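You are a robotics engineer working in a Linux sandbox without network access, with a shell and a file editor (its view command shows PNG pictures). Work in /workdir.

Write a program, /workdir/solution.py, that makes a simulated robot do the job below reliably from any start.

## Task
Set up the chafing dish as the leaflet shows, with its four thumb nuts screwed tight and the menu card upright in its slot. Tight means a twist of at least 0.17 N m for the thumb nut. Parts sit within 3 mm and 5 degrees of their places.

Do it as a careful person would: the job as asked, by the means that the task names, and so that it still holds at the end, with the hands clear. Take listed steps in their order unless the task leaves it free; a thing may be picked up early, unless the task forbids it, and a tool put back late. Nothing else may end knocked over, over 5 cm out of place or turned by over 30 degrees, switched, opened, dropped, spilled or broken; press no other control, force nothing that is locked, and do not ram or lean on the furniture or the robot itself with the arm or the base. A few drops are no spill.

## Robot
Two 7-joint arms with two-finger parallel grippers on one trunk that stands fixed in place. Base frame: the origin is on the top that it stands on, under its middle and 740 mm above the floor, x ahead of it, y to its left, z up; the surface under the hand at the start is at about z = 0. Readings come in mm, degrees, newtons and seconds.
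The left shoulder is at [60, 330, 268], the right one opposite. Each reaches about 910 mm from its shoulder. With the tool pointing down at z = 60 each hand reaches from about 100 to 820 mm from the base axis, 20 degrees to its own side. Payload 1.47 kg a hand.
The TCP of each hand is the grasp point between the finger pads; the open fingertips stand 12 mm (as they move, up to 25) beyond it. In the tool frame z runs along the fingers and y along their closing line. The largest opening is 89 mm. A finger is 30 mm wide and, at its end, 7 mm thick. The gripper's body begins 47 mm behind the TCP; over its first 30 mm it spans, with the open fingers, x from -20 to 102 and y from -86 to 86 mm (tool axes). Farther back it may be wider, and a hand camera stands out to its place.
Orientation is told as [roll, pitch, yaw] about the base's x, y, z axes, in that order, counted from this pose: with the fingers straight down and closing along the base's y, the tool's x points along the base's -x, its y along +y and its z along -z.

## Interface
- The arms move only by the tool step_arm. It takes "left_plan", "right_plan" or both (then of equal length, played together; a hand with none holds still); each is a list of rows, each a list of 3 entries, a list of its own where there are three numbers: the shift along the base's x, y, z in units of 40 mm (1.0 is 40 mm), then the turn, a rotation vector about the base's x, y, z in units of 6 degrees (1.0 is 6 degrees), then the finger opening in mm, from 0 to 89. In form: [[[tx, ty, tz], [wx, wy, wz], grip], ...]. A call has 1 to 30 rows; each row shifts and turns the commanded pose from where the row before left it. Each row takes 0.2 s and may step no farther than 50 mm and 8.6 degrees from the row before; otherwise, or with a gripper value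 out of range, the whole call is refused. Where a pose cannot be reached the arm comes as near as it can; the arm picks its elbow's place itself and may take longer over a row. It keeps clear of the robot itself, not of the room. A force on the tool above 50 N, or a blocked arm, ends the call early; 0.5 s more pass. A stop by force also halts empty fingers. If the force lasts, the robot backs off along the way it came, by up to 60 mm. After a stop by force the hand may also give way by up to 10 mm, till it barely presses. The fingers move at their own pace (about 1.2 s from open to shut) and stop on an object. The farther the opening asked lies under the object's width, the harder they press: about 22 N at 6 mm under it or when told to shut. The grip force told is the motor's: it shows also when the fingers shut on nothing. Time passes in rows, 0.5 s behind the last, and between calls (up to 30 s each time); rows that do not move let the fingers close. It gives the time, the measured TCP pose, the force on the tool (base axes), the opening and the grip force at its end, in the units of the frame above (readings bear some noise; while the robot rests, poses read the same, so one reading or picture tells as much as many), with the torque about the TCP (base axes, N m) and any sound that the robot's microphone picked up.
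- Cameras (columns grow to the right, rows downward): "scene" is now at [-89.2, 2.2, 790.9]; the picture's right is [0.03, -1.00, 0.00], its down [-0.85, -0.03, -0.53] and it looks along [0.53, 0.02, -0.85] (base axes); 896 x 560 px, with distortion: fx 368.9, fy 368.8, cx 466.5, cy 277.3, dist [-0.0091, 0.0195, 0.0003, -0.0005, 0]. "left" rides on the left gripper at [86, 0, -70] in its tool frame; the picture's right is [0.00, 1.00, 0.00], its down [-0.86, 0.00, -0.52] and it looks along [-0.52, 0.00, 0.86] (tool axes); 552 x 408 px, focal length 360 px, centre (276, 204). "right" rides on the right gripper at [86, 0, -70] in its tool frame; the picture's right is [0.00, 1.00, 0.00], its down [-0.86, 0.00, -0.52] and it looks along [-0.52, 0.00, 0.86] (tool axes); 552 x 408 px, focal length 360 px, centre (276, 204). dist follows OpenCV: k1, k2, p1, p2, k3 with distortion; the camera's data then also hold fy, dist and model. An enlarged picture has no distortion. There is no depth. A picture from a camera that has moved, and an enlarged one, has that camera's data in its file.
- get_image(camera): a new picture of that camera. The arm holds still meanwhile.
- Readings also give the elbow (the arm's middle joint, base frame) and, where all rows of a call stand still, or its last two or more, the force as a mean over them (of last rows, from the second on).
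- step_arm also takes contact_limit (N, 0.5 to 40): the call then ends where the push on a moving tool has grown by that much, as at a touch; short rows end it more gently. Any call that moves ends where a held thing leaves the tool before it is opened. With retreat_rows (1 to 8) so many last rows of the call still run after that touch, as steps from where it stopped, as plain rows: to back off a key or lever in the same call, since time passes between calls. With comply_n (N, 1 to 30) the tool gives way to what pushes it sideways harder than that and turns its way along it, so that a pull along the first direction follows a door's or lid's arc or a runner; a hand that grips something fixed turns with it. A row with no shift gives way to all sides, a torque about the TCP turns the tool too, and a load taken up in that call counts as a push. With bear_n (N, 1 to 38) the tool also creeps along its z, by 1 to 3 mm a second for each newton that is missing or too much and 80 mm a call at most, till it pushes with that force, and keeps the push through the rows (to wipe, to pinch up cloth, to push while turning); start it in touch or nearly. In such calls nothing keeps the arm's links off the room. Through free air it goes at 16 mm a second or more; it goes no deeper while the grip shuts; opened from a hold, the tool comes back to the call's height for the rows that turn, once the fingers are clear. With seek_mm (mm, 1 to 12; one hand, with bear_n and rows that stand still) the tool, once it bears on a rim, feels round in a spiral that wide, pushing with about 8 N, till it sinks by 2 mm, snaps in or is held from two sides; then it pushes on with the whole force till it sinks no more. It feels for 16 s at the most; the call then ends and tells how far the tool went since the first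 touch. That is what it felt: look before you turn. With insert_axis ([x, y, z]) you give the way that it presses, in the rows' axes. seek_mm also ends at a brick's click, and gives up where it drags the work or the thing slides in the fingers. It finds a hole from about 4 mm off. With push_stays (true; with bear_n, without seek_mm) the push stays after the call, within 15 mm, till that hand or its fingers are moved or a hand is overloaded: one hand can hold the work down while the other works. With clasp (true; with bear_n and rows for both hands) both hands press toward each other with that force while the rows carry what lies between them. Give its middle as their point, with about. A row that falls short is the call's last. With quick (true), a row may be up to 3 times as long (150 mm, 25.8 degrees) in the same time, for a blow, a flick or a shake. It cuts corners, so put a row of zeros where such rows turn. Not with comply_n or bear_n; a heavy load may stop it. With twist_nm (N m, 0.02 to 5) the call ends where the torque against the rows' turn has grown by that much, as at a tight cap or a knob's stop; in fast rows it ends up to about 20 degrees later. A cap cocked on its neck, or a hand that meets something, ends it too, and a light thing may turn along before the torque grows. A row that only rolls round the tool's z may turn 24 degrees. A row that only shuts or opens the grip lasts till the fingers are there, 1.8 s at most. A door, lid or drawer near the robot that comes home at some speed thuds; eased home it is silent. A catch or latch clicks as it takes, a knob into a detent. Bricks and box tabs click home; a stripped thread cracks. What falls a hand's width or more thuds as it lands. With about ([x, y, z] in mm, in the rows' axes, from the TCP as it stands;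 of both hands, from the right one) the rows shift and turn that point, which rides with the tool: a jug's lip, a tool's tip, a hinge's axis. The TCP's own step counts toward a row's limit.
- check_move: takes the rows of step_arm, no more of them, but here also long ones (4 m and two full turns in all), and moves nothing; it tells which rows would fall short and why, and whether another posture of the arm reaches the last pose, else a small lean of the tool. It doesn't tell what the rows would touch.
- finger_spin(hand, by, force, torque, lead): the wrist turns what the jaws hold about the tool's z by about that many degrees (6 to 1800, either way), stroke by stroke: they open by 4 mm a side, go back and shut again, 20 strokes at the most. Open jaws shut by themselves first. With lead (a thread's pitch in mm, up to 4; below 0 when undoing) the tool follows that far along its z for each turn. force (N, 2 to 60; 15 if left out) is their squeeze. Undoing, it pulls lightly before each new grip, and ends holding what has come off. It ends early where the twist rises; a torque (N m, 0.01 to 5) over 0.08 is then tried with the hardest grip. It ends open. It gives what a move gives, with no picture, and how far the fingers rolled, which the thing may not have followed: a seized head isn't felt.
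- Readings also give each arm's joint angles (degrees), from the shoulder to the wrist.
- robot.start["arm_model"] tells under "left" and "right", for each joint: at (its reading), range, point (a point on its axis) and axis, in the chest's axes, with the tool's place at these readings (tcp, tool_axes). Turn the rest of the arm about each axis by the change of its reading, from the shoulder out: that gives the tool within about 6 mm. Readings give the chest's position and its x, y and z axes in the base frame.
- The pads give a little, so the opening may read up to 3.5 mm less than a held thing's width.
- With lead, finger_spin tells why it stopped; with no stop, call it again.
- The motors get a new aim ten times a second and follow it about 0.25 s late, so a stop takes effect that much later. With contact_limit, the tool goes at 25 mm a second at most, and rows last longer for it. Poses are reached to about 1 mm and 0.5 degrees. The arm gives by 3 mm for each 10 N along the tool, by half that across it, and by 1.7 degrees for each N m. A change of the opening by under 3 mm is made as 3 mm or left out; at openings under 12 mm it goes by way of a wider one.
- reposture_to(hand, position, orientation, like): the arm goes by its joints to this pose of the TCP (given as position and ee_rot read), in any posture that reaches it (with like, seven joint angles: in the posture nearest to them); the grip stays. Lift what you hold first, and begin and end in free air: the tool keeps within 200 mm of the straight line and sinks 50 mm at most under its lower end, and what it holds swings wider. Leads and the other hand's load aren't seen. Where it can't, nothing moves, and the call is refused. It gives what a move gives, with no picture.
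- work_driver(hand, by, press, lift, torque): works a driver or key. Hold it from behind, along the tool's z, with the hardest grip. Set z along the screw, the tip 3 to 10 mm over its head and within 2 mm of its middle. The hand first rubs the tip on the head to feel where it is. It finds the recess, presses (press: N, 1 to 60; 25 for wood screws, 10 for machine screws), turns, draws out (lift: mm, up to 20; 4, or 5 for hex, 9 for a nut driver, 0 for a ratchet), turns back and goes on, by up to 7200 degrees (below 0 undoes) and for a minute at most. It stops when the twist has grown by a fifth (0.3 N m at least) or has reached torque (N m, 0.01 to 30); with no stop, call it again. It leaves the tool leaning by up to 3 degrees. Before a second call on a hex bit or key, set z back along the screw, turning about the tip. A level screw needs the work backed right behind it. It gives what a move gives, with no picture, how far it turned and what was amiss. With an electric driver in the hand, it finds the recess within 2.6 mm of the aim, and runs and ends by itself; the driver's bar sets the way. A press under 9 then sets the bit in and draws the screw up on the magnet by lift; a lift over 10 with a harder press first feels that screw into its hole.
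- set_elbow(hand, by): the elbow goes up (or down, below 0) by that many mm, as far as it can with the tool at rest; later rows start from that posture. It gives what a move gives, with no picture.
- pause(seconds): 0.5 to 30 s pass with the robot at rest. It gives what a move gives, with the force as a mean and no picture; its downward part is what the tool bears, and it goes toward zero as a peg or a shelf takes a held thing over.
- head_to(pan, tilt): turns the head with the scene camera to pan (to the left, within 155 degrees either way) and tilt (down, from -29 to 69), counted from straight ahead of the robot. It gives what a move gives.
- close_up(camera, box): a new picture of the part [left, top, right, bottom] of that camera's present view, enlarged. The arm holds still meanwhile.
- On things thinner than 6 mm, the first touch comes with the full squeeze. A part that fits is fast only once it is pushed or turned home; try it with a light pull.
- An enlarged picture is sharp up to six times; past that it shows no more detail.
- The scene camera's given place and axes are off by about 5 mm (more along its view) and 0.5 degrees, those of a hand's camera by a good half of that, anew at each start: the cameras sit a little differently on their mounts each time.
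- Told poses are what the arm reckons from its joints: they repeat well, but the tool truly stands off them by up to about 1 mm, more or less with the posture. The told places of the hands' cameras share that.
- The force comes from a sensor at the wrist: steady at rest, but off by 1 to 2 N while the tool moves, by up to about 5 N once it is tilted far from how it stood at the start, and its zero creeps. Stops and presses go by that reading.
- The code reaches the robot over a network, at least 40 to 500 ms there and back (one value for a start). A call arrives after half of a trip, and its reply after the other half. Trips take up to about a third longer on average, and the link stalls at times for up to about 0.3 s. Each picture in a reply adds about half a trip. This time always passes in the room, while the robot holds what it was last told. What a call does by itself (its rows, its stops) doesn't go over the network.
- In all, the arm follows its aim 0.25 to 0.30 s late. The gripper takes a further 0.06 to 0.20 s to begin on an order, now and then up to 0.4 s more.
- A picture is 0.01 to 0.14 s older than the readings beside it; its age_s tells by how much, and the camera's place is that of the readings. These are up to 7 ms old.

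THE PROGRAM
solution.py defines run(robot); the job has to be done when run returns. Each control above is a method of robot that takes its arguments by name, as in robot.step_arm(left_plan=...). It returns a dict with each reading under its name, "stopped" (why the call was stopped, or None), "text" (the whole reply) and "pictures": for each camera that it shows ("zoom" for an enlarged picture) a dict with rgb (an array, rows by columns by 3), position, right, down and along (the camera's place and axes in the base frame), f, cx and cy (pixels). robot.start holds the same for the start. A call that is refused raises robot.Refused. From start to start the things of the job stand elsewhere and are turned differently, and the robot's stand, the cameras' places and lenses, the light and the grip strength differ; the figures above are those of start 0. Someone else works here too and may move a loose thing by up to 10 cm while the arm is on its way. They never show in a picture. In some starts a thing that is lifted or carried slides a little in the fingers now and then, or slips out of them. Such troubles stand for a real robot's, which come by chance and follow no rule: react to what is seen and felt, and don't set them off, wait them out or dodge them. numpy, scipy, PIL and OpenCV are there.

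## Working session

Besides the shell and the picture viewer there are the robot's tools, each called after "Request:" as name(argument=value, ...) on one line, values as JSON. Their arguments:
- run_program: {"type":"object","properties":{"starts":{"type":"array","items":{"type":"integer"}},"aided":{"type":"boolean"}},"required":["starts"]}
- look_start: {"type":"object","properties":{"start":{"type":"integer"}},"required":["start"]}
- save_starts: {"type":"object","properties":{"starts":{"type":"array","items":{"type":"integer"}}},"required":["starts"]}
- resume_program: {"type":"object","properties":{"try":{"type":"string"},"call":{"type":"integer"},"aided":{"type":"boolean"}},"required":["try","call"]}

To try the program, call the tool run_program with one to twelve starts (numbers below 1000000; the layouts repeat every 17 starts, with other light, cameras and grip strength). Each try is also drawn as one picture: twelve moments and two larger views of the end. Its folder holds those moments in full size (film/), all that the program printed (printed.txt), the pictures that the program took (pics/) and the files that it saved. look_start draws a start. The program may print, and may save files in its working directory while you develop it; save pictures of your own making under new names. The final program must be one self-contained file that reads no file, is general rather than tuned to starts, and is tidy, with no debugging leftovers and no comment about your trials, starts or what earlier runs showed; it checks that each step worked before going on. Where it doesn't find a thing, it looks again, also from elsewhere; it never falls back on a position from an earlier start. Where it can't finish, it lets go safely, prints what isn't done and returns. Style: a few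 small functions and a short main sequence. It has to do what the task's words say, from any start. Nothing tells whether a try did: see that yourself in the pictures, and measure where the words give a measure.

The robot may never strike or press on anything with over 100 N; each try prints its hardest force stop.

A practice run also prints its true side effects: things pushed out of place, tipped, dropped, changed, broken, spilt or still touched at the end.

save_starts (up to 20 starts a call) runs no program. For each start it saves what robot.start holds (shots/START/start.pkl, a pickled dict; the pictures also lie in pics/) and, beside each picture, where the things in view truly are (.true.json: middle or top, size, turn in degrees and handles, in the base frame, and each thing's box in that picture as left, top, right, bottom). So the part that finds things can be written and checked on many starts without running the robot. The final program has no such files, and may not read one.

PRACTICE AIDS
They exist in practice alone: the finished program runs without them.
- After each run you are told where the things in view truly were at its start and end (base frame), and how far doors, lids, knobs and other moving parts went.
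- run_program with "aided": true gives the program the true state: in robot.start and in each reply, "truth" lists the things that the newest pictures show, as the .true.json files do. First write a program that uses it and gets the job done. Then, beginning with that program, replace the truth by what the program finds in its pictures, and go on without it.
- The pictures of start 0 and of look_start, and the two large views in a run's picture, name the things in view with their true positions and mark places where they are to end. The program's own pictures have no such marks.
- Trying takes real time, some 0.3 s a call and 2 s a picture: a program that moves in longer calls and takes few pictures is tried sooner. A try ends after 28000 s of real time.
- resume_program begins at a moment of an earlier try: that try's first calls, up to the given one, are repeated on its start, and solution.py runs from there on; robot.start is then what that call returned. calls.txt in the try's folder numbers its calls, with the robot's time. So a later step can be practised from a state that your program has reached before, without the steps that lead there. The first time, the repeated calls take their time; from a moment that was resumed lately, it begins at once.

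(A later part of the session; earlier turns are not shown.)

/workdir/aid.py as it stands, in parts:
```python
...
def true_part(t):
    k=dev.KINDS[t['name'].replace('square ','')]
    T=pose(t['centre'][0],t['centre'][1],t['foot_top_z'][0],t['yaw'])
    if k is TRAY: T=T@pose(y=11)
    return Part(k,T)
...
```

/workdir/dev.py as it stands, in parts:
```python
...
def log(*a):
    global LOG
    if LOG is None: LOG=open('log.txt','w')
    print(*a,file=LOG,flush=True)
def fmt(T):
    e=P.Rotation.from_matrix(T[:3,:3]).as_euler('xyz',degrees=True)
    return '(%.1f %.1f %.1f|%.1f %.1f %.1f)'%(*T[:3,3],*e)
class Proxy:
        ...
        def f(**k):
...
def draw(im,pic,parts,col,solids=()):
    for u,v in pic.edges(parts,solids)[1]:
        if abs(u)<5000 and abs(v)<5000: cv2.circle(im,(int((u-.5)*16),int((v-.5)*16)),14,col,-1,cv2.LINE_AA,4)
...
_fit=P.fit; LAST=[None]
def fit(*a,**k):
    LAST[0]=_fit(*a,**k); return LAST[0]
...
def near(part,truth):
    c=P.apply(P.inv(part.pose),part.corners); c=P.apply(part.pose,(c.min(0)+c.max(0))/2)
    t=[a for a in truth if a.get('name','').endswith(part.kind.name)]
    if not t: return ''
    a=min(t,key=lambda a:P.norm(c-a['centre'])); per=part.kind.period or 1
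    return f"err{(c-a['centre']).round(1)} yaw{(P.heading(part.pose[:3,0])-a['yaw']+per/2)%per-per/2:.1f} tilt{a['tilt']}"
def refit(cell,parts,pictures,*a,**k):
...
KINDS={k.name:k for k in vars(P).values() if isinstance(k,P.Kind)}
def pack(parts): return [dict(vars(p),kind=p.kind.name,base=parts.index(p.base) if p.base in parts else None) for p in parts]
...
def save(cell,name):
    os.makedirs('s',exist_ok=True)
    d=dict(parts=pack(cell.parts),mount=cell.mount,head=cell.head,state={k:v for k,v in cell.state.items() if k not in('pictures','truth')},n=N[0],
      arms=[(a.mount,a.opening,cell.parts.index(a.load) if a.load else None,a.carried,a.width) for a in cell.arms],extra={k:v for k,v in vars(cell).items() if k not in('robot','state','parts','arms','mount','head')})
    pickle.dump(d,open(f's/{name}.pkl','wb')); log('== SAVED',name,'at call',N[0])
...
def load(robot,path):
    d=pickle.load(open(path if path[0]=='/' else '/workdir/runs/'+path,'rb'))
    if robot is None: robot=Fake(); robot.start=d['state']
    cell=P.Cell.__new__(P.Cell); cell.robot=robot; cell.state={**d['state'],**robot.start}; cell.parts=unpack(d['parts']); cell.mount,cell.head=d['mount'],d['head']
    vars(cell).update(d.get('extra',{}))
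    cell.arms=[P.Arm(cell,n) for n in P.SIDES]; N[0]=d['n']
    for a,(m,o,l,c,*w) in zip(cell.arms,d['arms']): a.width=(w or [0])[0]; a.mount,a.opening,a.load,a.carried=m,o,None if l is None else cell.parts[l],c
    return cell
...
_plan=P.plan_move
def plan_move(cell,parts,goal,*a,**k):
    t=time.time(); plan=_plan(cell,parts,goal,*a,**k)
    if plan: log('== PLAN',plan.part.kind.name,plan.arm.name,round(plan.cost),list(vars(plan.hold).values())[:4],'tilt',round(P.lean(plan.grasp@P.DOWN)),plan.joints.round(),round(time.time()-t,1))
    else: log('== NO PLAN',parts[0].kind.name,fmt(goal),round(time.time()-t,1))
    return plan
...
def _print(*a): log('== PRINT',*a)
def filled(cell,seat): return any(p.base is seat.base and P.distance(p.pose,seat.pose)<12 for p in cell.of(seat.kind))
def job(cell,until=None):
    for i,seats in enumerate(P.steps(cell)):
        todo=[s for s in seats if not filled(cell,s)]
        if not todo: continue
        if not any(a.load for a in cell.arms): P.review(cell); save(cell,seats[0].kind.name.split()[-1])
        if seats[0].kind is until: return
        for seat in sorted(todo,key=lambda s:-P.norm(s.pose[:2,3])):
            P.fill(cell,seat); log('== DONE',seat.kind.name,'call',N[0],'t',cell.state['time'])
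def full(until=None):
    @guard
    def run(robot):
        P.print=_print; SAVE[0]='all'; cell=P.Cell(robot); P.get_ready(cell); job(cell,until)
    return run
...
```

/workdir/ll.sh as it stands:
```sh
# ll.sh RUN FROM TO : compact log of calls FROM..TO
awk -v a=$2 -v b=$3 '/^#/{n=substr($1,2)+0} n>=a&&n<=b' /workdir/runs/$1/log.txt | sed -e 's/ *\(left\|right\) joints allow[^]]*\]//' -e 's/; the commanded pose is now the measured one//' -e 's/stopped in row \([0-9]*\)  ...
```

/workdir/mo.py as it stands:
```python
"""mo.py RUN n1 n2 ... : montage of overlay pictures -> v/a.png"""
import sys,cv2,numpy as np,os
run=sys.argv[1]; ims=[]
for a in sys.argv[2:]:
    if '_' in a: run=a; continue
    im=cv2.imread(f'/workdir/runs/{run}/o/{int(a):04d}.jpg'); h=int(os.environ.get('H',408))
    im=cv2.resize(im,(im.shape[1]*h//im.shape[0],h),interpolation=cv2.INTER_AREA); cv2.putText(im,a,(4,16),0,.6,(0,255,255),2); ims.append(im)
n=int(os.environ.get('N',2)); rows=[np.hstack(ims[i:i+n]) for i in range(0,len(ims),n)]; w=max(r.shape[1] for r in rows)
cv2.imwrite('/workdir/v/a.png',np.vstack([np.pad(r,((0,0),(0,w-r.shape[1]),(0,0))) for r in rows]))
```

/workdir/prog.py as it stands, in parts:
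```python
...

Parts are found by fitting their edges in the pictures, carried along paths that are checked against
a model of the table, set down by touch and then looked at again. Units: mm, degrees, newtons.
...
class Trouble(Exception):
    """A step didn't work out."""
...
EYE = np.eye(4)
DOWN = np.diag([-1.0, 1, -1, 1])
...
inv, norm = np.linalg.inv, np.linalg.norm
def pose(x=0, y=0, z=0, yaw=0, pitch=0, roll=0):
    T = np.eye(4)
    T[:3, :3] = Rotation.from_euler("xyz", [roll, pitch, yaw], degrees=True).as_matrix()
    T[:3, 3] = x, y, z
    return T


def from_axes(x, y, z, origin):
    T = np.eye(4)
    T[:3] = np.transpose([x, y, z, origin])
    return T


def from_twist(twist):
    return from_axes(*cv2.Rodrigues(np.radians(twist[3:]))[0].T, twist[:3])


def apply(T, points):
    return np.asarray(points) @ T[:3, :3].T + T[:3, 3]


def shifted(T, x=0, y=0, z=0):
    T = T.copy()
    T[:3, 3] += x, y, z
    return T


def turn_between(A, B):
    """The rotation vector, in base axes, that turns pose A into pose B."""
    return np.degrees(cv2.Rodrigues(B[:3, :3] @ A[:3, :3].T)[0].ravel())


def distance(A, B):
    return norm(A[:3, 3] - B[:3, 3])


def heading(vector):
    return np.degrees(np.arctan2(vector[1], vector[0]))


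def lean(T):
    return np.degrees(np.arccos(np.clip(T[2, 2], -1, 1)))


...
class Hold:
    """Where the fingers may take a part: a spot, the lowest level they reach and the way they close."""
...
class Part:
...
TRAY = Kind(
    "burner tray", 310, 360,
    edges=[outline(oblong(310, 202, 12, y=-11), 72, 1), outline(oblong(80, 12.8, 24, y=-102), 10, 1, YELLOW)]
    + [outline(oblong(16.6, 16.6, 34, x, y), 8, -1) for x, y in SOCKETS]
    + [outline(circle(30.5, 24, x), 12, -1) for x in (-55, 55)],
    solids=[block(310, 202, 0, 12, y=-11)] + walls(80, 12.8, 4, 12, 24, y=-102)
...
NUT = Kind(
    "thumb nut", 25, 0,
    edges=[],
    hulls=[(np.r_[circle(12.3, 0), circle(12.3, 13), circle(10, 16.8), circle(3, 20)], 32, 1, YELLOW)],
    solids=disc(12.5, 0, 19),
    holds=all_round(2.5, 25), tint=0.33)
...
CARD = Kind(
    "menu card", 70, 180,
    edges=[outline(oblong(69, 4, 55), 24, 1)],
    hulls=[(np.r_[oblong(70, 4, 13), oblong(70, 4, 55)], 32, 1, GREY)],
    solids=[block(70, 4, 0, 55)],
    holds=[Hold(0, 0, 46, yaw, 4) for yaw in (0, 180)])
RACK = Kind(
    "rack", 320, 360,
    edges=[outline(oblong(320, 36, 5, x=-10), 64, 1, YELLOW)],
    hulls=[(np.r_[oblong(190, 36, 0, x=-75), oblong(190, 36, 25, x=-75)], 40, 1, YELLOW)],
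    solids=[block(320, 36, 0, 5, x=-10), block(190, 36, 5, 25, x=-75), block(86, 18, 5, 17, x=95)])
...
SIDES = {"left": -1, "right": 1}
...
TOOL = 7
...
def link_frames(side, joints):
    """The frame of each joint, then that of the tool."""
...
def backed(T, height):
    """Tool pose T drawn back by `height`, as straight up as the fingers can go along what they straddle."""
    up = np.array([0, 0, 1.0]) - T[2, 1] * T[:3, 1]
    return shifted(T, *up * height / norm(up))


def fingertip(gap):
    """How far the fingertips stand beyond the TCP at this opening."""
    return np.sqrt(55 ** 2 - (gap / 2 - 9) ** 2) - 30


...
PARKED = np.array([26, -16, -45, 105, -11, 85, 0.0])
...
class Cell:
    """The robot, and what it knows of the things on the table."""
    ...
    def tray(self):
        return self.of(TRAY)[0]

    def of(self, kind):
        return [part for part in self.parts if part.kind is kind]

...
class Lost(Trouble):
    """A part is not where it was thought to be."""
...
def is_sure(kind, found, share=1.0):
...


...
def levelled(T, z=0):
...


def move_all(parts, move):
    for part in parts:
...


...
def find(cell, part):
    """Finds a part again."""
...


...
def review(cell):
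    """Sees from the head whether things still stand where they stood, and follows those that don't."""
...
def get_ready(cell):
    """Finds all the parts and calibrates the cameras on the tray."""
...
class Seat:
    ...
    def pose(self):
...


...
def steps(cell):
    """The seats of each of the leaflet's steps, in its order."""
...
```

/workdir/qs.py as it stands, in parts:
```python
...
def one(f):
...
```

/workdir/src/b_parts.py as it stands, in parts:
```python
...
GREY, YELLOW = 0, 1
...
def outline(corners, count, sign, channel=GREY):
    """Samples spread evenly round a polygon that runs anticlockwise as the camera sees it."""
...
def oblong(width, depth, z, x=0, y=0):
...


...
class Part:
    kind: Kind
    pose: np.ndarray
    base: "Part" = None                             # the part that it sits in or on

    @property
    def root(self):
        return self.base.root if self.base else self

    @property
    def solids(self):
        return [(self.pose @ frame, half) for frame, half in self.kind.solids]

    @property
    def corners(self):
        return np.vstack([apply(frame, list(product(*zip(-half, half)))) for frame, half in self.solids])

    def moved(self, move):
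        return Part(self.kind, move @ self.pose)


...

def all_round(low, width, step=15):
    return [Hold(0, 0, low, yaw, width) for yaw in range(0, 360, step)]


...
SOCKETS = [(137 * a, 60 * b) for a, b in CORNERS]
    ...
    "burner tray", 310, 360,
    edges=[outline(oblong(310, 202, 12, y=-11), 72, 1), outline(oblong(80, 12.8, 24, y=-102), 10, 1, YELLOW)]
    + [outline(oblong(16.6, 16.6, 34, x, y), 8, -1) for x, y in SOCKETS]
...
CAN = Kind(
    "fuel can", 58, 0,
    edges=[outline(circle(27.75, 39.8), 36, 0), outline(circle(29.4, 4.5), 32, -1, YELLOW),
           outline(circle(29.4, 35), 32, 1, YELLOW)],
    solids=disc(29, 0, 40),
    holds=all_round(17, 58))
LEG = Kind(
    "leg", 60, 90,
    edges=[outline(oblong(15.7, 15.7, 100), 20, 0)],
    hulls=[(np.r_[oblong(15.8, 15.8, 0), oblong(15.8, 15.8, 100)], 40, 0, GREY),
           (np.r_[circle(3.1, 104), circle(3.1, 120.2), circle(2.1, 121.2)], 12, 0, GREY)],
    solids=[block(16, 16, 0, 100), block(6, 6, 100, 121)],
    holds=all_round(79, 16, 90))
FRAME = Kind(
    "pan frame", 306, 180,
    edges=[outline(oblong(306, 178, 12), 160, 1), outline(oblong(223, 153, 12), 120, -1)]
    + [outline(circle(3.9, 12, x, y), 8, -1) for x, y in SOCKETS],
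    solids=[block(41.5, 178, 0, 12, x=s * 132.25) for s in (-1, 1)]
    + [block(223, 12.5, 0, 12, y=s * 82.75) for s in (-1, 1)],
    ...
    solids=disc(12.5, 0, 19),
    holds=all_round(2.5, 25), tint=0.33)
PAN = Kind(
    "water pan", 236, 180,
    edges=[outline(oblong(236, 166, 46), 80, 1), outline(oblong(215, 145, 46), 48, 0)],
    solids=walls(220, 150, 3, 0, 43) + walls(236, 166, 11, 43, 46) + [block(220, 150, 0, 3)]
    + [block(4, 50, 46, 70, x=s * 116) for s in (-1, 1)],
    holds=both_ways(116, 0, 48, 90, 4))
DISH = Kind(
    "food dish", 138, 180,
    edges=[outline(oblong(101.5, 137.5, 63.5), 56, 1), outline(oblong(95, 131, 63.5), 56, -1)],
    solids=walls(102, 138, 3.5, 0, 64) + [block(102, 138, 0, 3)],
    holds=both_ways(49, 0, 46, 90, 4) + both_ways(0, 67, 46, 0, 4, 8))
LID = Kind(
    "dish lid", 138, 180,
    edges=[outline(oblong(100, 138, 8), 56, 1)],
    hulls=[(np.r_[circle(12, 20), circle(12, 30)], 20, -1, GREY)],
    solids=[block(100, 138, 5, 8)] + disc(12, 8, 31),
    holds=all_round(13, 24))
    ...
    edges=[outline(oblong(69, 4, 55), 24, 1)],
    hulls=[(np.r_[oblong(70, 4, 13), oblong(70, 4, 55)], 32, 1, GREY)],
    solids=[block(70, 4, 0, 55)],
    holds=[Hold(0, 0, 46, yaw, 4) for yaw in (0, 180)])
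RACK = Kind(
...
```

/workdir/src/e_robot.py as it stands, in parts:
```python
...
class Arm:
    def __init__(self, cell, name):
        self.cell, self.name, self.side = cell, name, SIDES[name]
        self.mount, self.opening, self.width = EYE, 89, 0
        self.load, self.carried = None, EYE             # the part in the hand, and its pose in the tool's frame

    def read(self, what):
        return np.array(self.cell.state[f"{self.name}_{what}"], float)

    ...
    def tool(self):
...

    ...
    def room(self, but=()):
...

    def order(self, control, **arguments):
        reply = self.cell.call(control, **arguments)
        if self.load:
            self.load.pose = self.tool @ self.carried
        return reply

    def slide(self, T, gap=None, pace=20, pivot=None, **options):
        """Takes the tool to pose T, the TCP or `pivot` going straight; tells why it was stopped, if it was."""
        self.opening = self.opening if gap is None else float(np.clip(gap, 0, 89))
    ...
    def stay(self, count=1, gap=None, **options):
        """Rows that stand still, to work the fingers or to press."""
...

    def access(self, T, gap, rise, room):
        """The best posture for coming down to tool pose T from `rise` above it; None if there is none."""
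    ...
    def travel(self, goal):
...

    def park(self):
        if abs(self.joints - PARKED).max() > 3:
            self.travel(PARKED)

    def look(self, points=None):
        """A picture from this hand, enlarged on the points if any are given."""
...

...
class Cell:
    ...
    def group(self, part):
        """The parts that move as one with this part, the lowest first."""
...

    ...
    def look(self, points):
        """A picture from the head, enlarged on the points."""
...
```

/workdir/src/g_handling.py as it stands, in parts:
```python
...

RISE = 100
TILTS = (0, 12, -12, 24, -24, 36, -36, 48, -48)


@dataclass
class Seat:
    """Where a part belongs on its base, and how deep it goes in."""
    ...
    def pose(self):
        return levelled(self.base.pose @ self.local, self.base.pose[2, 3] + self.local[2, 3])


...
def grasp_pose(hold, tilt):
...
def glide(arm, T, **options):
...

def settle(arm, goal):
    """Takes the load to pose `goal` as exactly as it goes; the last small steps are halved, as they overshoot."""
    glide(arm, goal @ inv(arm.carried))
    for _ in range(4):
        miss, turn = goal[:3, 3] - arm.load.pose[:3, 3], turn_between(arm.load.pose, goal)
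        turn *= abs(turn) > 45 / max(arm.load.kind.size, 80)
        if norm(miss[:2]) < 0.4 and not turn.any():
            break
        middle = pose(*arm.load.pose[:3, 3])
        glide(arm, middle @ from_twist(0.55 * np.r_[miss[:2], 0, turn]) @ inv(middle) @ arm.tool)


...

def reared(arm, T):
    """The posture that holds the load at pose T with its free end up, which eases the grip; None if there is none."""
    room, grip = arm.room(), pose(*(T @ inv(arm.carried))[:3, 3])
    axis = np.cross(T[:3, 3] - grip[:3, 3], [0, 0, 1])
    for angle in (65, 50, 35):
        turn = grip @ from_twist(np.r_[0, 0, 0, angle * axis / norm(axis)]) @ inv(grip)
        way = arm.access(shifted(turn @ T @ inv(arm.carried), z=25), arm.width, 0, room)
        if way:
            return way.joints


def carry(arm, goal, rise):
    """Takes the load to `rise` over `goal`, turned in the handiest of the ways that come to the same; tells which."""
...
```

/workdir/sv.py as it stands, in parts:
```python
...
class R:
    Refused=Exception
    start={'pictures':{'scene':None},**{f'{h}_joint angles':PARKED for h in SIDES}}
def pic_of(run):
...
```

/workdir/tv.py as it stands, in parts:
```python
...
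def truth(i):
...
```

```bash
cd /workdir; export OMP_NUM_THREADS=1; python hits.py 020_start9/o/0301_t 020_start9/o/0352_t 020_start3/o/0070_t 020_start3/o/0167_t; sh ll.sh 020_start9 258 272 | grep -v "^#.*1x\[" | cut -c1-330
```

```text
020_start9/o/0301_t q0.53 162/307 (517.8 -106.1 -0.0|0.0 0.0 127.7) [ 0.04  0.88 -0.  ] [ 0.   -0.    0.06]
020_start9/o/0352_t q0.60 75/123 (515.6 -109.4 -0.0|-0.0 0.0 128.0) [-0.59 -0.45 -0.  ] [-0.   -0.   -0.23]
020_start3/o/0070_t q0.53 33/59 (516.5 -124.8 -0.0|0.0 0.0 131.8) [ 0.11  0.14 -0.  ] [-0.  -0.   0.4]
020_start3/o/0167_t q0.59 78/129 (514.3 -125.9 -0.0|0.0 0.0 131.7) [ 0.24 -0.04  0.  ] [ 0.    0.   -0.04]
#258 pic right
 fit burner tray 8 OK q0.65 n147 (518.0 -107.2 -0.0|0.0 0.0 127.6) d [ 0.52 0.7 -0. ] [ 0. 0. -0.22] err[ 0.7 0.6 -0. ] yaw-0.4 tilt0
#259 pic right
 fit thumb nut 1 OK q0.86 n32 (649.5 -180.7 150.7|-0.5 -0.6 -7.6) d [ 0.19 -0.05 0.73] [-0.15 -0.58 0. ] err[ 122.4 -368.6 150.2] yaw0.4 tilt0
#265 r=6x[ 0. 0. -15.7 0. 0. 0. ] g0 contact_limit=6  -> t382.4 [648.6 -179.6 156.2] [-0.1 -0.1 171.9] F [-0.2 0.1 0.4] gap 23.6 27.7 STOP5 touch; the commanded pose now lies on the row's line as far along as the tool got
#266 finger_spin hand=right by=1800 force=15 torque=0.25 lead=1  -> t445.2 [648.3 -179.8 153.9] [0.3 -0.8 21.2] F [-0.4 0.2 0.1] gap 35.7 0.0 fingers rolled: 1050.0 strokes: 7
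#267 finger_spin hand=right by=1800 force=15 torque=0.25 lead=1  -> t506.5 [647.2 -180.3 151.9] [0.0 -1.2 10.9] F [-0.3 0.2 0.3] gap 35.7 0.1 fingers rolled: 910.0 strokes: 6
#268 finger_spin hand=right by=1800 force=15 torque=0.25 lead=1  -> t539.7 [647.9 -179.5 152.2] [-0.7 0.9 158.4] F [-0.1 -0.3 -0.1] gap 36.1 0.1 fingers rolled: 205.0 strokes: 4 stopped: the twist at the wrist rose to the torque asked for
#270 r=4x[-0.1 -0.3 25. 0. 0. 0. ] g45  -> t542.5 [648.1 -179.5 177.5] [-0.7 0.9 158.4] F [-0.1 0.4 0.0] gap 44.8 0.1
#271 r=4x[ 0. 0. 75. 0. 0. 0.] g50  -> t544.0 [648.0 -180.2 251.8] [-0.7 0.9 158.4] F [-0.2 0.2 -0.3] gap 50.2 0.0
#272 pic right
 fit burner tray 8 OK q0.68 n330 (517.7 -107.3 -0.0|-0.0 0.0 127.7) d [-0.36 -0.17 0. ] [0. 0. 0.09] err[ 0.4 0.4 -0. ] yaw-0.3 tilt0
 fit thumb nut 1 OK q0.54 n32 (648.7 -180.7 124.0|-0.0 0.0 -8.0) d [-0.52 -0.57 0.01] [-0. 0. 0.] err[ 121.7 -368.7 123.5] yaw-0.0 tilt0
== DONE thumb nut call 272 t 544.0
== PLAN thumb nut right 1 [0 0 2.5 210] tilt 0 [57. 42. 0. 73. 0. 65. 27.] 0.8
```

View /workdir/v/a.png

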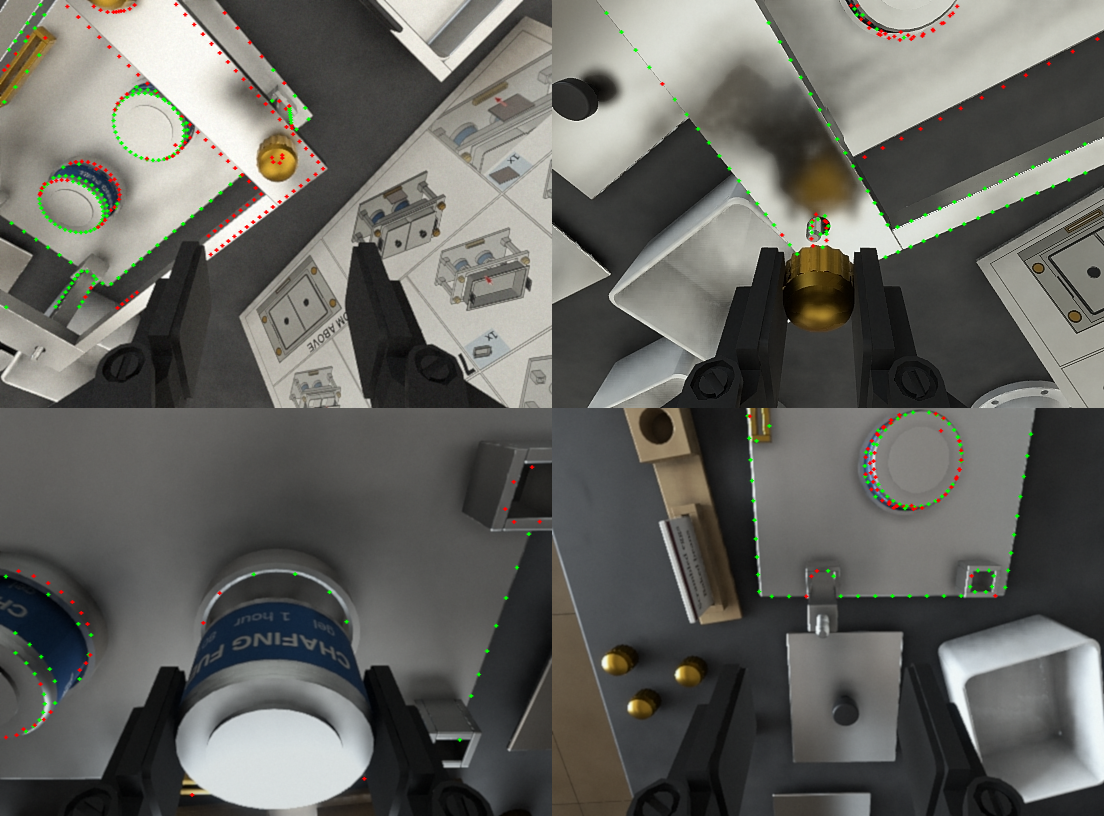

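```bash
cd /workdir; cat > asm.py <<'E'
"""offline: a cell with the kit at its true places, built up to a step"""
import dev,pickle
from prog import *
from tv import truth
np.set_printoptions(precision=1,suppress=True,linewidth=200)
class R:
    Refused=Exception
    start={'pictures':{'scene':None},**{f'{h}_joint angles':PARKED for h in SIDES}}
def true_part(t):
    k=dev.KINDS[t['name'].replace('square ','')]
    T=pose(t['centre'][0],t['centre'][1],t['foot_top_z'][0],t['yaw'])
    return Part(k,T@pose(y=11) if k is TRAY else T)
def built(i,until):
    cell=Cell(R()); cell.parts=[true_part(t) for t in truth(i)]
    card=cell.of(CARD)[0]; cell.parts.append(Part(RACK,levelled(card.pose@pose(-95))))
    while len(cell.of(NUT))<4: cell.parts.append(Part(NUT,cell.of(NUT)[0].pose@pose(40)))
    for seats in steps(cell):
        if seats[0].kind is until: return cell,seats
        for s,p in zip(seats,cell.of(seats[0].kind)): p.pose,p.base=s.pose,s.base
    return cell,None
E
python - <<'E'
from asm import *
import prog as P
for i in (0,9,7,1,5,13):
    cell,_=built(i,None); card=cell.of(CARD)[0]; tray=cell.tray
    for low in (46,49):
      CARD.holds=[Hold(0,0,low,yaw,4) for yaw in (0,180)]; out=[]
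      for a in (14,16,18,20,22,24,27):
        L=(4.8-4*np.cos(np.radians(a)))/np.sin(np.radians(a))
        goal=tray.pose@pose(0,-104.4,24,roll=a)@pose(y=2,z=-L)
        p=dev._plan(cell,[card],goal,60,(0,6,-6,12,-12,18,-18,24,-24,32,-32))
        out.append(f'{a}:'+(f'{p.arm.name[0]}{p.cost:.0f}/t{lean(p.grasp@DOWN):.0f}' if p else '-'))
      print(i,low,tray.pose[:2,3],*out)
E
```

```text
0 46 [ 517.6 -127.2] 14:- 16:l1/t0 18:l2/t0 20:l2/t0 22:l3/t0 24:l4/t0 27:l6/t6
0 49 [ 517.6 -127.2] 14:l1/t0 16:l1/t0 18:l2/t0 20:l3/t0 22:l4/t0 24:l5/t0 27:l6/t6
9 46 [ 519.3 -108.8] 14:- 16:l6/t6 18:l8/t6 20:l9/t6 22:l11/t12 24:l11/t12 27:l13/t12
9 49 [ 519.3 -108.8] 14:l6/t6 16:l6/t6 18:l8/t6 20:l10/t6 22:l11/t12 24:l11/t12 27:l13/t12
7 46 [ 523.4 -102.9] 14:- 16:l1/t0 18:l2/t0 20:l3/t0 22:l5/t0 24:l6/t6 27:l6/t6
7 49 [ 523.4 -102.9] 14:l1/t0 16:l1/t0 18:l2/t0 20:l4/t0 22:l5/t0 24:l6/t6 27:l6/t6
1 46 [556.  108.4] 14:- 16:- 18:- 20:- 22:- 24:- 27:-
1 49 [556.  108.4] 14:l30/t24 16:l37/t32 18:- 20:- 22:- 24:- 27:-
5 46 [532.  112.8] 14:- 16:l21/t12 18:l26/t18 20:l32/t24 22:l37/t32 24:- 27:-
5 49 [532.  112.8] 14:l17/t6 16:l22/t12 18:l27/t18 20:l33/t24 22:l38/t32 24:- 27:-
13 46 [540.1  94.1] 14:- 16:l38/t24 18:- 20:- 22:- 24:- 27:-
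13 49 [540.1  94.1] 14:l26/t18 16:l36/t32 18:- 20:- 22:- 24:- 27:-
```

```bash
cd /workdir; python - <<'E'
s=open('src/b_parts.py').read()
s=s.replace("def all_round(low, width, step=15):\n    return [Hold(0, 0, low, yaw, width) for","def all_round(low, width, step=15, cost=0):\n    return [Hold(0, 0, low, yaw, width, cost) for")
s=s.replace("holds=all_round(79, 16, 90))","holds=all_round(64, 16, 90) + all_round(79, 16, 90, 6))")
s=s.replace("holds=all_round(2.5, 25), tint","holds=all_round(2.5, 24.5), tint")
s=s.replace("outline(oblong(310, 202, 12, y=-11), 72, 1)","outline(oblong(310, 202, 12, y=-11), 144, 1)")
s=s.replace("outline(oblong(236, 166, 46), 80, 1), outline(oblong(215, 145, 46), 48, 0)","outline(oblong(236, 166, 46), 140, 1), outline(oblong(215, 145, 46), 100, 0)")
s=s.replace("holds=[Hold(0, 0, 46, yaw, 4) for yaw in (0, 180)])","holds=[Hold(0, 0, low, yaw, 4, cost) for low, cost in ((43, 0), (46, 10), (49, 30)) for yaw in (0, 180)])")
s=s.replace("hulls=[(np.r_[oblong(70, 4, 13), oblong(70, 4, 55)], 32, 1, GREY)]","hulls=[(np.r_[oblong(70, 4, 0), oblong(70, 4, 55)], 48, 1, GREY)]")
open('src/b_parts.py','w').write(s)

s=open('src/e_robot.py').read()
s=s.replace("""        self.load, self.carried = None, EYE             # the part in the hand, and its pose in the tool's frame
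""","""        self.load, self.carried = None, EYE             # the part in the hand, and its pose in the tool's frame
        self.source = EYE                               # where that part was taken from
""")
s=s.replace("""            self.load.pose = self.tool @ self.carried
        return reply
""","""            self.load.pose = self.tool @ self.carried
            if not self.grips:
                raise Trouble(f"the {self.load.kind.name} has slipped")
        return reply
""")
s=s.replace("""    def park(self):
        if abs(self.joints - PARKED).max() > 3:
""","""    @property
    def parked(self):
        return distance(self.tool, link_frames(self.side, PARKED)[TOOL]) < 10

    def park(self):
        if not self.parked:
""")
open('src/e_robot.py','w').write(s)

s=open('src/g_handling.py').read()
s=s.replace("return levelled(self.base.pose @ self.local, self.base.pose[2, 3] + self.local[2, 3])","return self.base.pose @ self.local")
s=s.replace("RISE = 100\n","RISE = 100\nNEAR = np.array([3, 3, 0.01, 0.01, 0.01, 1])\nPRESS = {\"insert_axis\": [0, 0, -1]}\n")
s=s[:s.index('def settle')]+'''def settle(arm, goal, slack):
    """Takes the load to pose `goal`, within `slack` if it can; the last small steps are halved, as they overshoot."""
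    glide(arm, goal @ inv(arm.carried), contact_limit=8)
    for _ in range(4):
        miss, turn = goal[:3, 3] - arm.load.pose[:3, 3], turn_between(arm.load.pose, goal)
        turn *= abs(turn) > 110 * slack / max(arm.load.kind.size, 80)
        if norm(miss[:2]) < slack and not turn.any():
            break
        middle = pose(*arm.load.pose[:3, 3])
        glide(arm, middle @ from_twist(0.55 * np.r_[miss[:2], 0, turn]) @ inv(middle) @ arm.tool)


def finger_axes(arm):
    """Upright axes at the pads, with y along the closing line."""
    line = arm.tool[:3, 1]
    ahead = np.cross(line, [0, 0, 1]) / norm(line[:2])
    return from_axes(ahead, line, np.cross(ahead, line), apply(arm.tool, [0, 0, 12]))


def check_load(arm):
    """Sees whether the part still lies in the fingers as it did, and if not, how it lies now."""
    part, axes, pictures = arm.load, finger_axes(arm), [arm.look(arm.load.corners)]
    solids, spread = arm.cell.solids(but=[part]), [1.5, 0.3, 5, 2, 6, 2]
    best = fit([part], pictures, np.full(6, 0.1), solids=solids, reach=2)
    best.quality += 0.1 * (part.kind.size < 100)
    for sunk in (0, 10, 20, 30, 40):
        if not sunk or best.quality < 0.7:
            found = fit([part.moved(pose(z=-sunk))], pictures, spread, axes, solids, reach=8)
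            found.move = found.move @ pose(z=-sunk)
            best = max(best, found, key=lambda one: one.quality)
    if not is_sure(part.kind, best, 0.9):
        raise Lost(part)
    part.pose = best.move @ part.pose
    arm.carried = inv(arm.tool) @ part.pose


def approach(plan):
    """Brings the open fingers down round the part, following it by eye."""
    arm, part, hold = plan.arm, plan.part, plan.hold
    height = max(half[2] + frame[2, 3] for frame, half in part.kind.solids) - hold.low + 10
    for other in arm.cell.arms:
        if other is not arm:
            other.park()
    arm.travel(plan.joints)
    arm.stay(gap=max(hold.width + 30, 70))
    for _ in range(4):
        if not refit(arm.cell, [part], [arm.look(part.corners)], reach=12):
            break
        target = backed(part.pose @ plan.grasp, height)
        if distance(arm.tool, target) < 3:
            return glide(arm, part.pose @ plan.grasp, contact_limit=6)
        glide(arm, target, gap=hold.width + 14)
    raise Lost(part)


def pick(plan):
    arm, part = plan.arm, plan.part
    approach(plan)
    arm.stay(gap=0)
    arm.width = plan.hold.width
    seen = refit(arm.cell, [part], [arm.look(part.corners)], [2, 2, 0.01, 0.5, 0.05, 2], axes=finger_axes(arm), reach=3)
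    if not seen or not arm.grips:
        raise Lost(part)
    arm.load, arm.carried, arm.source, part.base = part, inv(arm.tool) @ part.pose, part.pose, None
    glide(arm, shifted(arm.tool, z=35), pace=12)


'''+s[s.index('def reared'):s.index('def aim')]+'''def sight(arm, base, picture):
    """Corrects the place of the stand by how the picture shows one of its parts."""
    found = refit(arm.cell, [base], [picture], NEAR, reach=5)
    if not found:
        raise Lost(base)
    move_all([part for part in arm.cell.group(base) if part is not base], found.move)


def hover(arm, seat):
    """Brings the load, by eye, to just over its seat; tells by which turn it will sit there."""
    turn = carry(arm, seat.pose, seat.depth + 60)
    for height, slack in ((18, 2), (5, 0.4)):
        sight(arm, seat.base, arm.look())
        check_load(arm)
        settle(arm, shifted(seat.pose @ pose(yaw=turn), z=seat.depth + height), slack)
    return turn


def lower(arm, level, limit=6):
    """Lowers the load till it touches; tells how far over `level` it then is."""
    arm.slide(shifted(arm.tool, z=level - 2 - arm.load.pose[2, 3]), pace=3, contact_limit=limit)
    return arm.load.pose[2, 3] - level


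def insert(arm, seat, slack=2.5):
    """Lowers the load into its seat, feeling for the way in if it lands on the rim."""
    level = seat.pose[2, 3]
    if lower(arm, level) > slack and lower(arm, level) > slack:
        arm.stay(10, bear_n=8, seek_mm=3, **PRESS)
        if lower(arm, level) > slack:
            raise Trouble(f"the {seat.kind.name} doesn't go in")


def withdraw(arm):
    """Opens the fingers and draws them back."""
    arm.load = None
    arm.stay(gap=max(arm.opening, arm.read("finger_gap") + 9))
    glide(arm, backed(arm.tool, 25), pace=8)
    glide(arm, backed(arm.tool, RISE - 25), gap=max(arm.opening, 50))


'''
open('src/g_handling.py','w').write(s)
E
cat > src/h_steps.py <<'E'
# ---------------------------------------------------------------- the steps

TIGHT = 0.27
SLOT = pose(0, -102, 12)


def fetch(cell, seat):
    """Takes up a part for the seat; tells which arm has it."""
    loose = [part for part in cell.of(seat.kind) if part.root is not cell.tray]
    plan = plan_move(cell, loose, seat.pose, seat.depth + 60) if loose else None
    if not plan:
        raise Trouble(f"no {seat.kind.name} can be brought to its place")
    pick(plan)
    return plan.arm


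def inspect(arm, seat, part, turn):
    """Sees that the part sits in its seat, and notes it as seated."""
    picture = arm.look()
    sight(arm, seat.base, picture)
    part.pose = seat.pose @ pose(yaw=turn)
    if not refit(arm.cell, [part], [picture], [3, 3, 0.5, 0.3, 0.3, 3], reach=5):
        raise Lost(part)
    if distance(part.pose, seat.pose) > 2.6:
        raise Trouble(f"the {part.kind.name} sits badly")
    part.pose, part.base = levelled(part.pose, seat.pose[2, 3]), seat.base


def put_part(arm, seat):
    part, turn = arm.load, hover(arm, seat)
    insert(arm, seat)
    withdraw(arm)
    inspect(arm, seat, part, turn)


def spin_tight(arm, seat):
    """Spins the nut between the fingers down its stud till it is tight."""
    lowest = (seat.pose @ grasp_pose(NUT.holds[0], 0))[2, 3] + 2.5
    for _ in range(6):
        reply = arm.order("finger_spin", hand=arm.name, by=1080, force=15, torque=TIGHT, lead=1)
        arm.opening = float(arm.read("finger_gap"))
        if "torque asked" in (reply["stopped"] or ""):
            return
        glide(arm, pose(*seat.pose[:2, 3], max(arm.tool[2, 3], lowest), heading(-arm.tool[:3, 0])) @ DOWN)
    raise Trouble("the thumb nut doesn't get tight")


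def put_nut(arm, seat):
    nut, turn = arm.load, hover(arm, seat)
    insert(arm, seat, slack=7.5)
    if lean(arm.tool @ DOWN) > 3:
        withdraw(arm)
        nut.pose = shifted(seat.pose, z=5)
        plan = plan_move(arm.cell, [nut], nut.pose, RISE, tilts=[0])
        if not plan:
            raise Trouble("the thumb nut can't be reached from straight above")
        approach(plan)
        arm = plan.arm
    arm.load = None
    spin_tight(arm, seat)
    withdraw(arm)
    inspect(arm, seat, nut, turn)


def beside_slot(cell, y, z, gap):
    """Brings a hand to the slot's side of the stand, the fingers' narrow sides at y and their tips at z on the tray."""
    ways = []
    for arm, tilt in product(cell.arms, (0, 8, -8)):
        local = pose(0, y, z, 90, tilt) @ DOWN @ pose(x=15.5, z=-fingertip(gap))
        way = arm.access(cell.tray.pose @ local, gap, 60, arm.room())
        if way:
            ways.append((way.cost + abs(tilt) + 10 * arm.parked, arm, local, way.joints))
    if not ways:
        raise Trouble("the slot's side of the stand can't be reached")
    _, arm, local, joints = min(ways, key=lambda way: way[0])
    for other in cell.arms:
        if other is not arm:
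            other.park()
    arm.travel(joints)
    arm.stay(gap=gap)
    sight(arm, cell.tray, arm.look())
    glide(arm, cell.tray.pose @ local, contact_limit=4)
    return arm


def along_tray(arm, y):
    return shifted(arm.tool, *y * arm.cell.tray.pose[:3, 1])


def leaning_seat(cell):
    """The seat in which the card is wedged in the slot, leaning out for the hand to clear the frame; None if none."""
    ways = []
    for angle in (15, 17, 19):
        sunk = (4.8 - 4 * np.cos(np.radians(angle))) / np.sin(np.radians(angle))
        seat = Seat(CARD, cell.tray, SLOT @ pose(y=-2.4, z=12, roll=angle) @ pose(y=2, z=-sunk), sunk)
        plan = plan_move(cell, cell.of(CARD), shifted(seat.pose, *1.5 * cell.tray.pose[:3, 1]), seat.depth + 60)
        if plan and plan.cost < 38:
            ways.append((plan.cost + angle, seat))
    return min(ways, key=lambda way: way[0])[1] if ways else None


def card_seat(cell):
    """The card's leaning seat; if that is out of reach, the stand is first pushed a little nearer."""
    for _ in range(2):
        seat = leaning_seat(cell)
        if seat:
            return seat
        arm = beside_slot(cell, -118, 4, 60)
        glide(arm, along_tray(arm, 6 + 20), pace=4, contact_limit=40)
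        move_all(cell.group(cell.tray), pose(*20 * cell.tray.pose[:3, 1]))
        glide(arm, along_tray(arm, -8))
        withdraw(arm)
        sight(arm, cell.tray, arm.look())
    return leaning_seat(cell)


def put_card(arm, seat):
    card, level = arm.load, seat.pose[2, 3]
    turn = hover(arm, seat)
    glide(arm, along_tray(arm, 0.7))
    if lower(arm, level, 3) > 1:
        arm.slide(along_tray(arm, -2), pace=0.5, bear_n=3, **PRESS)
    withdraw(arm)
    inspect_card(arm, seat, card, turn)


def inspect_card(arm, seat, card, turn):
    cell = arm.cell
    card.pose = seat.pose @ pose(yaw=turn)
    refit(cell, [card], [arm.look(card.corners)], [2, 2, 3, 5, 5, 3], reach=5)
    arm = beside_slot(cell, -126, 60, 20)
    arm.slide(along_tray(arm, 21), pace=1.5, contact_limit=3)
    glide(arm, along_tray(arm, -5))
    card.pose = cell.tray.pose @ SLOT
    glide(arm, shifted(arm.tool, z=25))
    glide(arm, along_tray(arm, 18))
    arm.slide(shifted(arm.tool, z=-22), pace=2, contact_limit=4)
    withdraw(arm)
    inspect(arm, Seat(CARD, cell.tray, SLOT, 12), card, 0)


E
cat > src/i_job.py <<'E'
# ---------------------------------------------------------------- the job

def steps(cell):
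    """The seats of each of the leaflet's steps, in its order."""
    tray, frame, pan = cell.tray, cell.of(FRAME)[0], cell.of(PAN)[0]
    yield [Seat(CAN, tray, pose(x, 0, 12), 12) for x in (-55, 55)]
    yield [Seat(LEG, tray, pose(x, y, 12), 22) for x, y in SOCKETS]
    yield [Seat(FRAME, tray, pose(z=112), 9)]
    yield [Seat(NUT, frame, pose(x, y, 12), 9) for x, y in SOCKETS]
    yield [Seat(PAN, frame, pose(z=-31), 43)]
    yield [Seat(DISH, pan, pose(x, 0, 3), 43) for x in (-53, 53)]
    yield [Seat(LID, dish, pose(z=59), 5) for dish in cell.of(DISH)]
    yield [card_seat(cell)]


def recover(cell, trouble):
    """Gets the hands clear and finds what was lost."""
    lost = trouble.part if isinstance(trouble, Lost) else None
    for arm in cell.arms:
        if arm.load:
            part, arm.load = arm.load, None
            arm.stay(6)
            if arm.read("finger_gap") > 2:
                arm.load, arm.width = part, arm.read("finger_gap")
                glide(arm, backed(arm.tool, 50))
                check_load(arm)
                continue
            lost = part
        if not arm.parked:
            withdraw(arm)
            arm.park()
    if lost:
        find(cell, lost)


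def fill(cell, seat):
    put = {NUT: put_nut, CARD: put_card}.get(seat.kind, put_part)
    for _ in range(6):
        try:
            return put(next((arm for arm in cell.arms if arm.load), None) or fetch(cell, seat), seat)
        except Trouble as trouble:
            print(trouble)
            recover(cell, trouble)
    raise Trouble(f"the {seat.kind.name} couldn't be seated")


def run(robot):
    cell = Cell(robot)
    try:
        get_ready(cell)
        for seats in steps(cell):
            review(cell)
            for seat in sorted(seats, key=lambda seat: -norm(seat.pose[:2, 3])):
                fill(cell, seat)
    except Trouble as trouble:
        print(f"Not done: {trouble}")
E
rm src/h_job.py; sh build.sh
python - <<'E'
s=open('dev.py').read()
s=s.replace("def job(cell,until=None):","SKIP=[]\ndef job(cell,until=None):").replace("        if not todo: continue","        if not todo or seats[0].kind.name.split()[-1] in SKIP: continue")
s=s.replace("def filled(cell,seat): return any(","def filled(cell,seat): return any(")
s+='''
_check=P.check_load
def check_load(arm):
    before=arm.load.moved(P.EYE); pics=[]; look=arm.look
    def spy(*a): pics.append(look(*a)); return pics[-1]
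    arm.look=spy; ok=False
    try: _check(arm); ok=True
    finally:
        del arm.look
        if pics:
            pic,part=pics[0],arm.load; solids=arm.cell.solids(but=[part]); f=_fit([part],[pic],np.full(6,.01),solids=solids,reach=1)
            log('   load',part.kind.name,'OK' if ok else 'FAIL',f'q{f.quality:.2f} n{f.count}',fmt(part.pose),'d',part.pose[:3,3]-before.pose[:3,3],P.turn_between(before.pose,part.pose),near(part,pic.truth))
            draw(pic.im,pic,[part],(0,0,255) if ok else (255,0,255),solids); cv2.imwrite(f'o/{pic.n:04d}.jpg',pic.im)
            pickle.dump(dict(parts=pack([before]),others=pack([p for p in arm.cell.parts if p is not part]),pics=[pic.args],a=([1.5,.3,5,2,6,2],),k=dict(axes=P.finger_axes(arm),reach=8)),open(f'o/{pic.n:04d}_load.pkl','wb'))
P.check_load=check_load
'''
s=s.replace("arms=[(a.mount,a.opening,cell.parts.index(a.load) if a.load else None,a.carried,a.width) for a in cell.arms]","arms=[(a.mount,a.opening,cell.parts.index(a.load) if a.load else None,a.carried,a.width,a.source) for a in cell.arms]")
s=s.replace("a.width=(w or [0])[0];","a.width=(w or [0])[0]; a.source=w[1] if len(w)>1 else P.EYE;")
open('dev.py','w').write(s)
E
cat > solution.py <<'E'
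import sys; sys.path.insert(0,'/workdir')
import dev
dev.SKIP[:]=['can','nut']
run=dev.full()
E
python -c "import dev"
```

```text
(no output)
```

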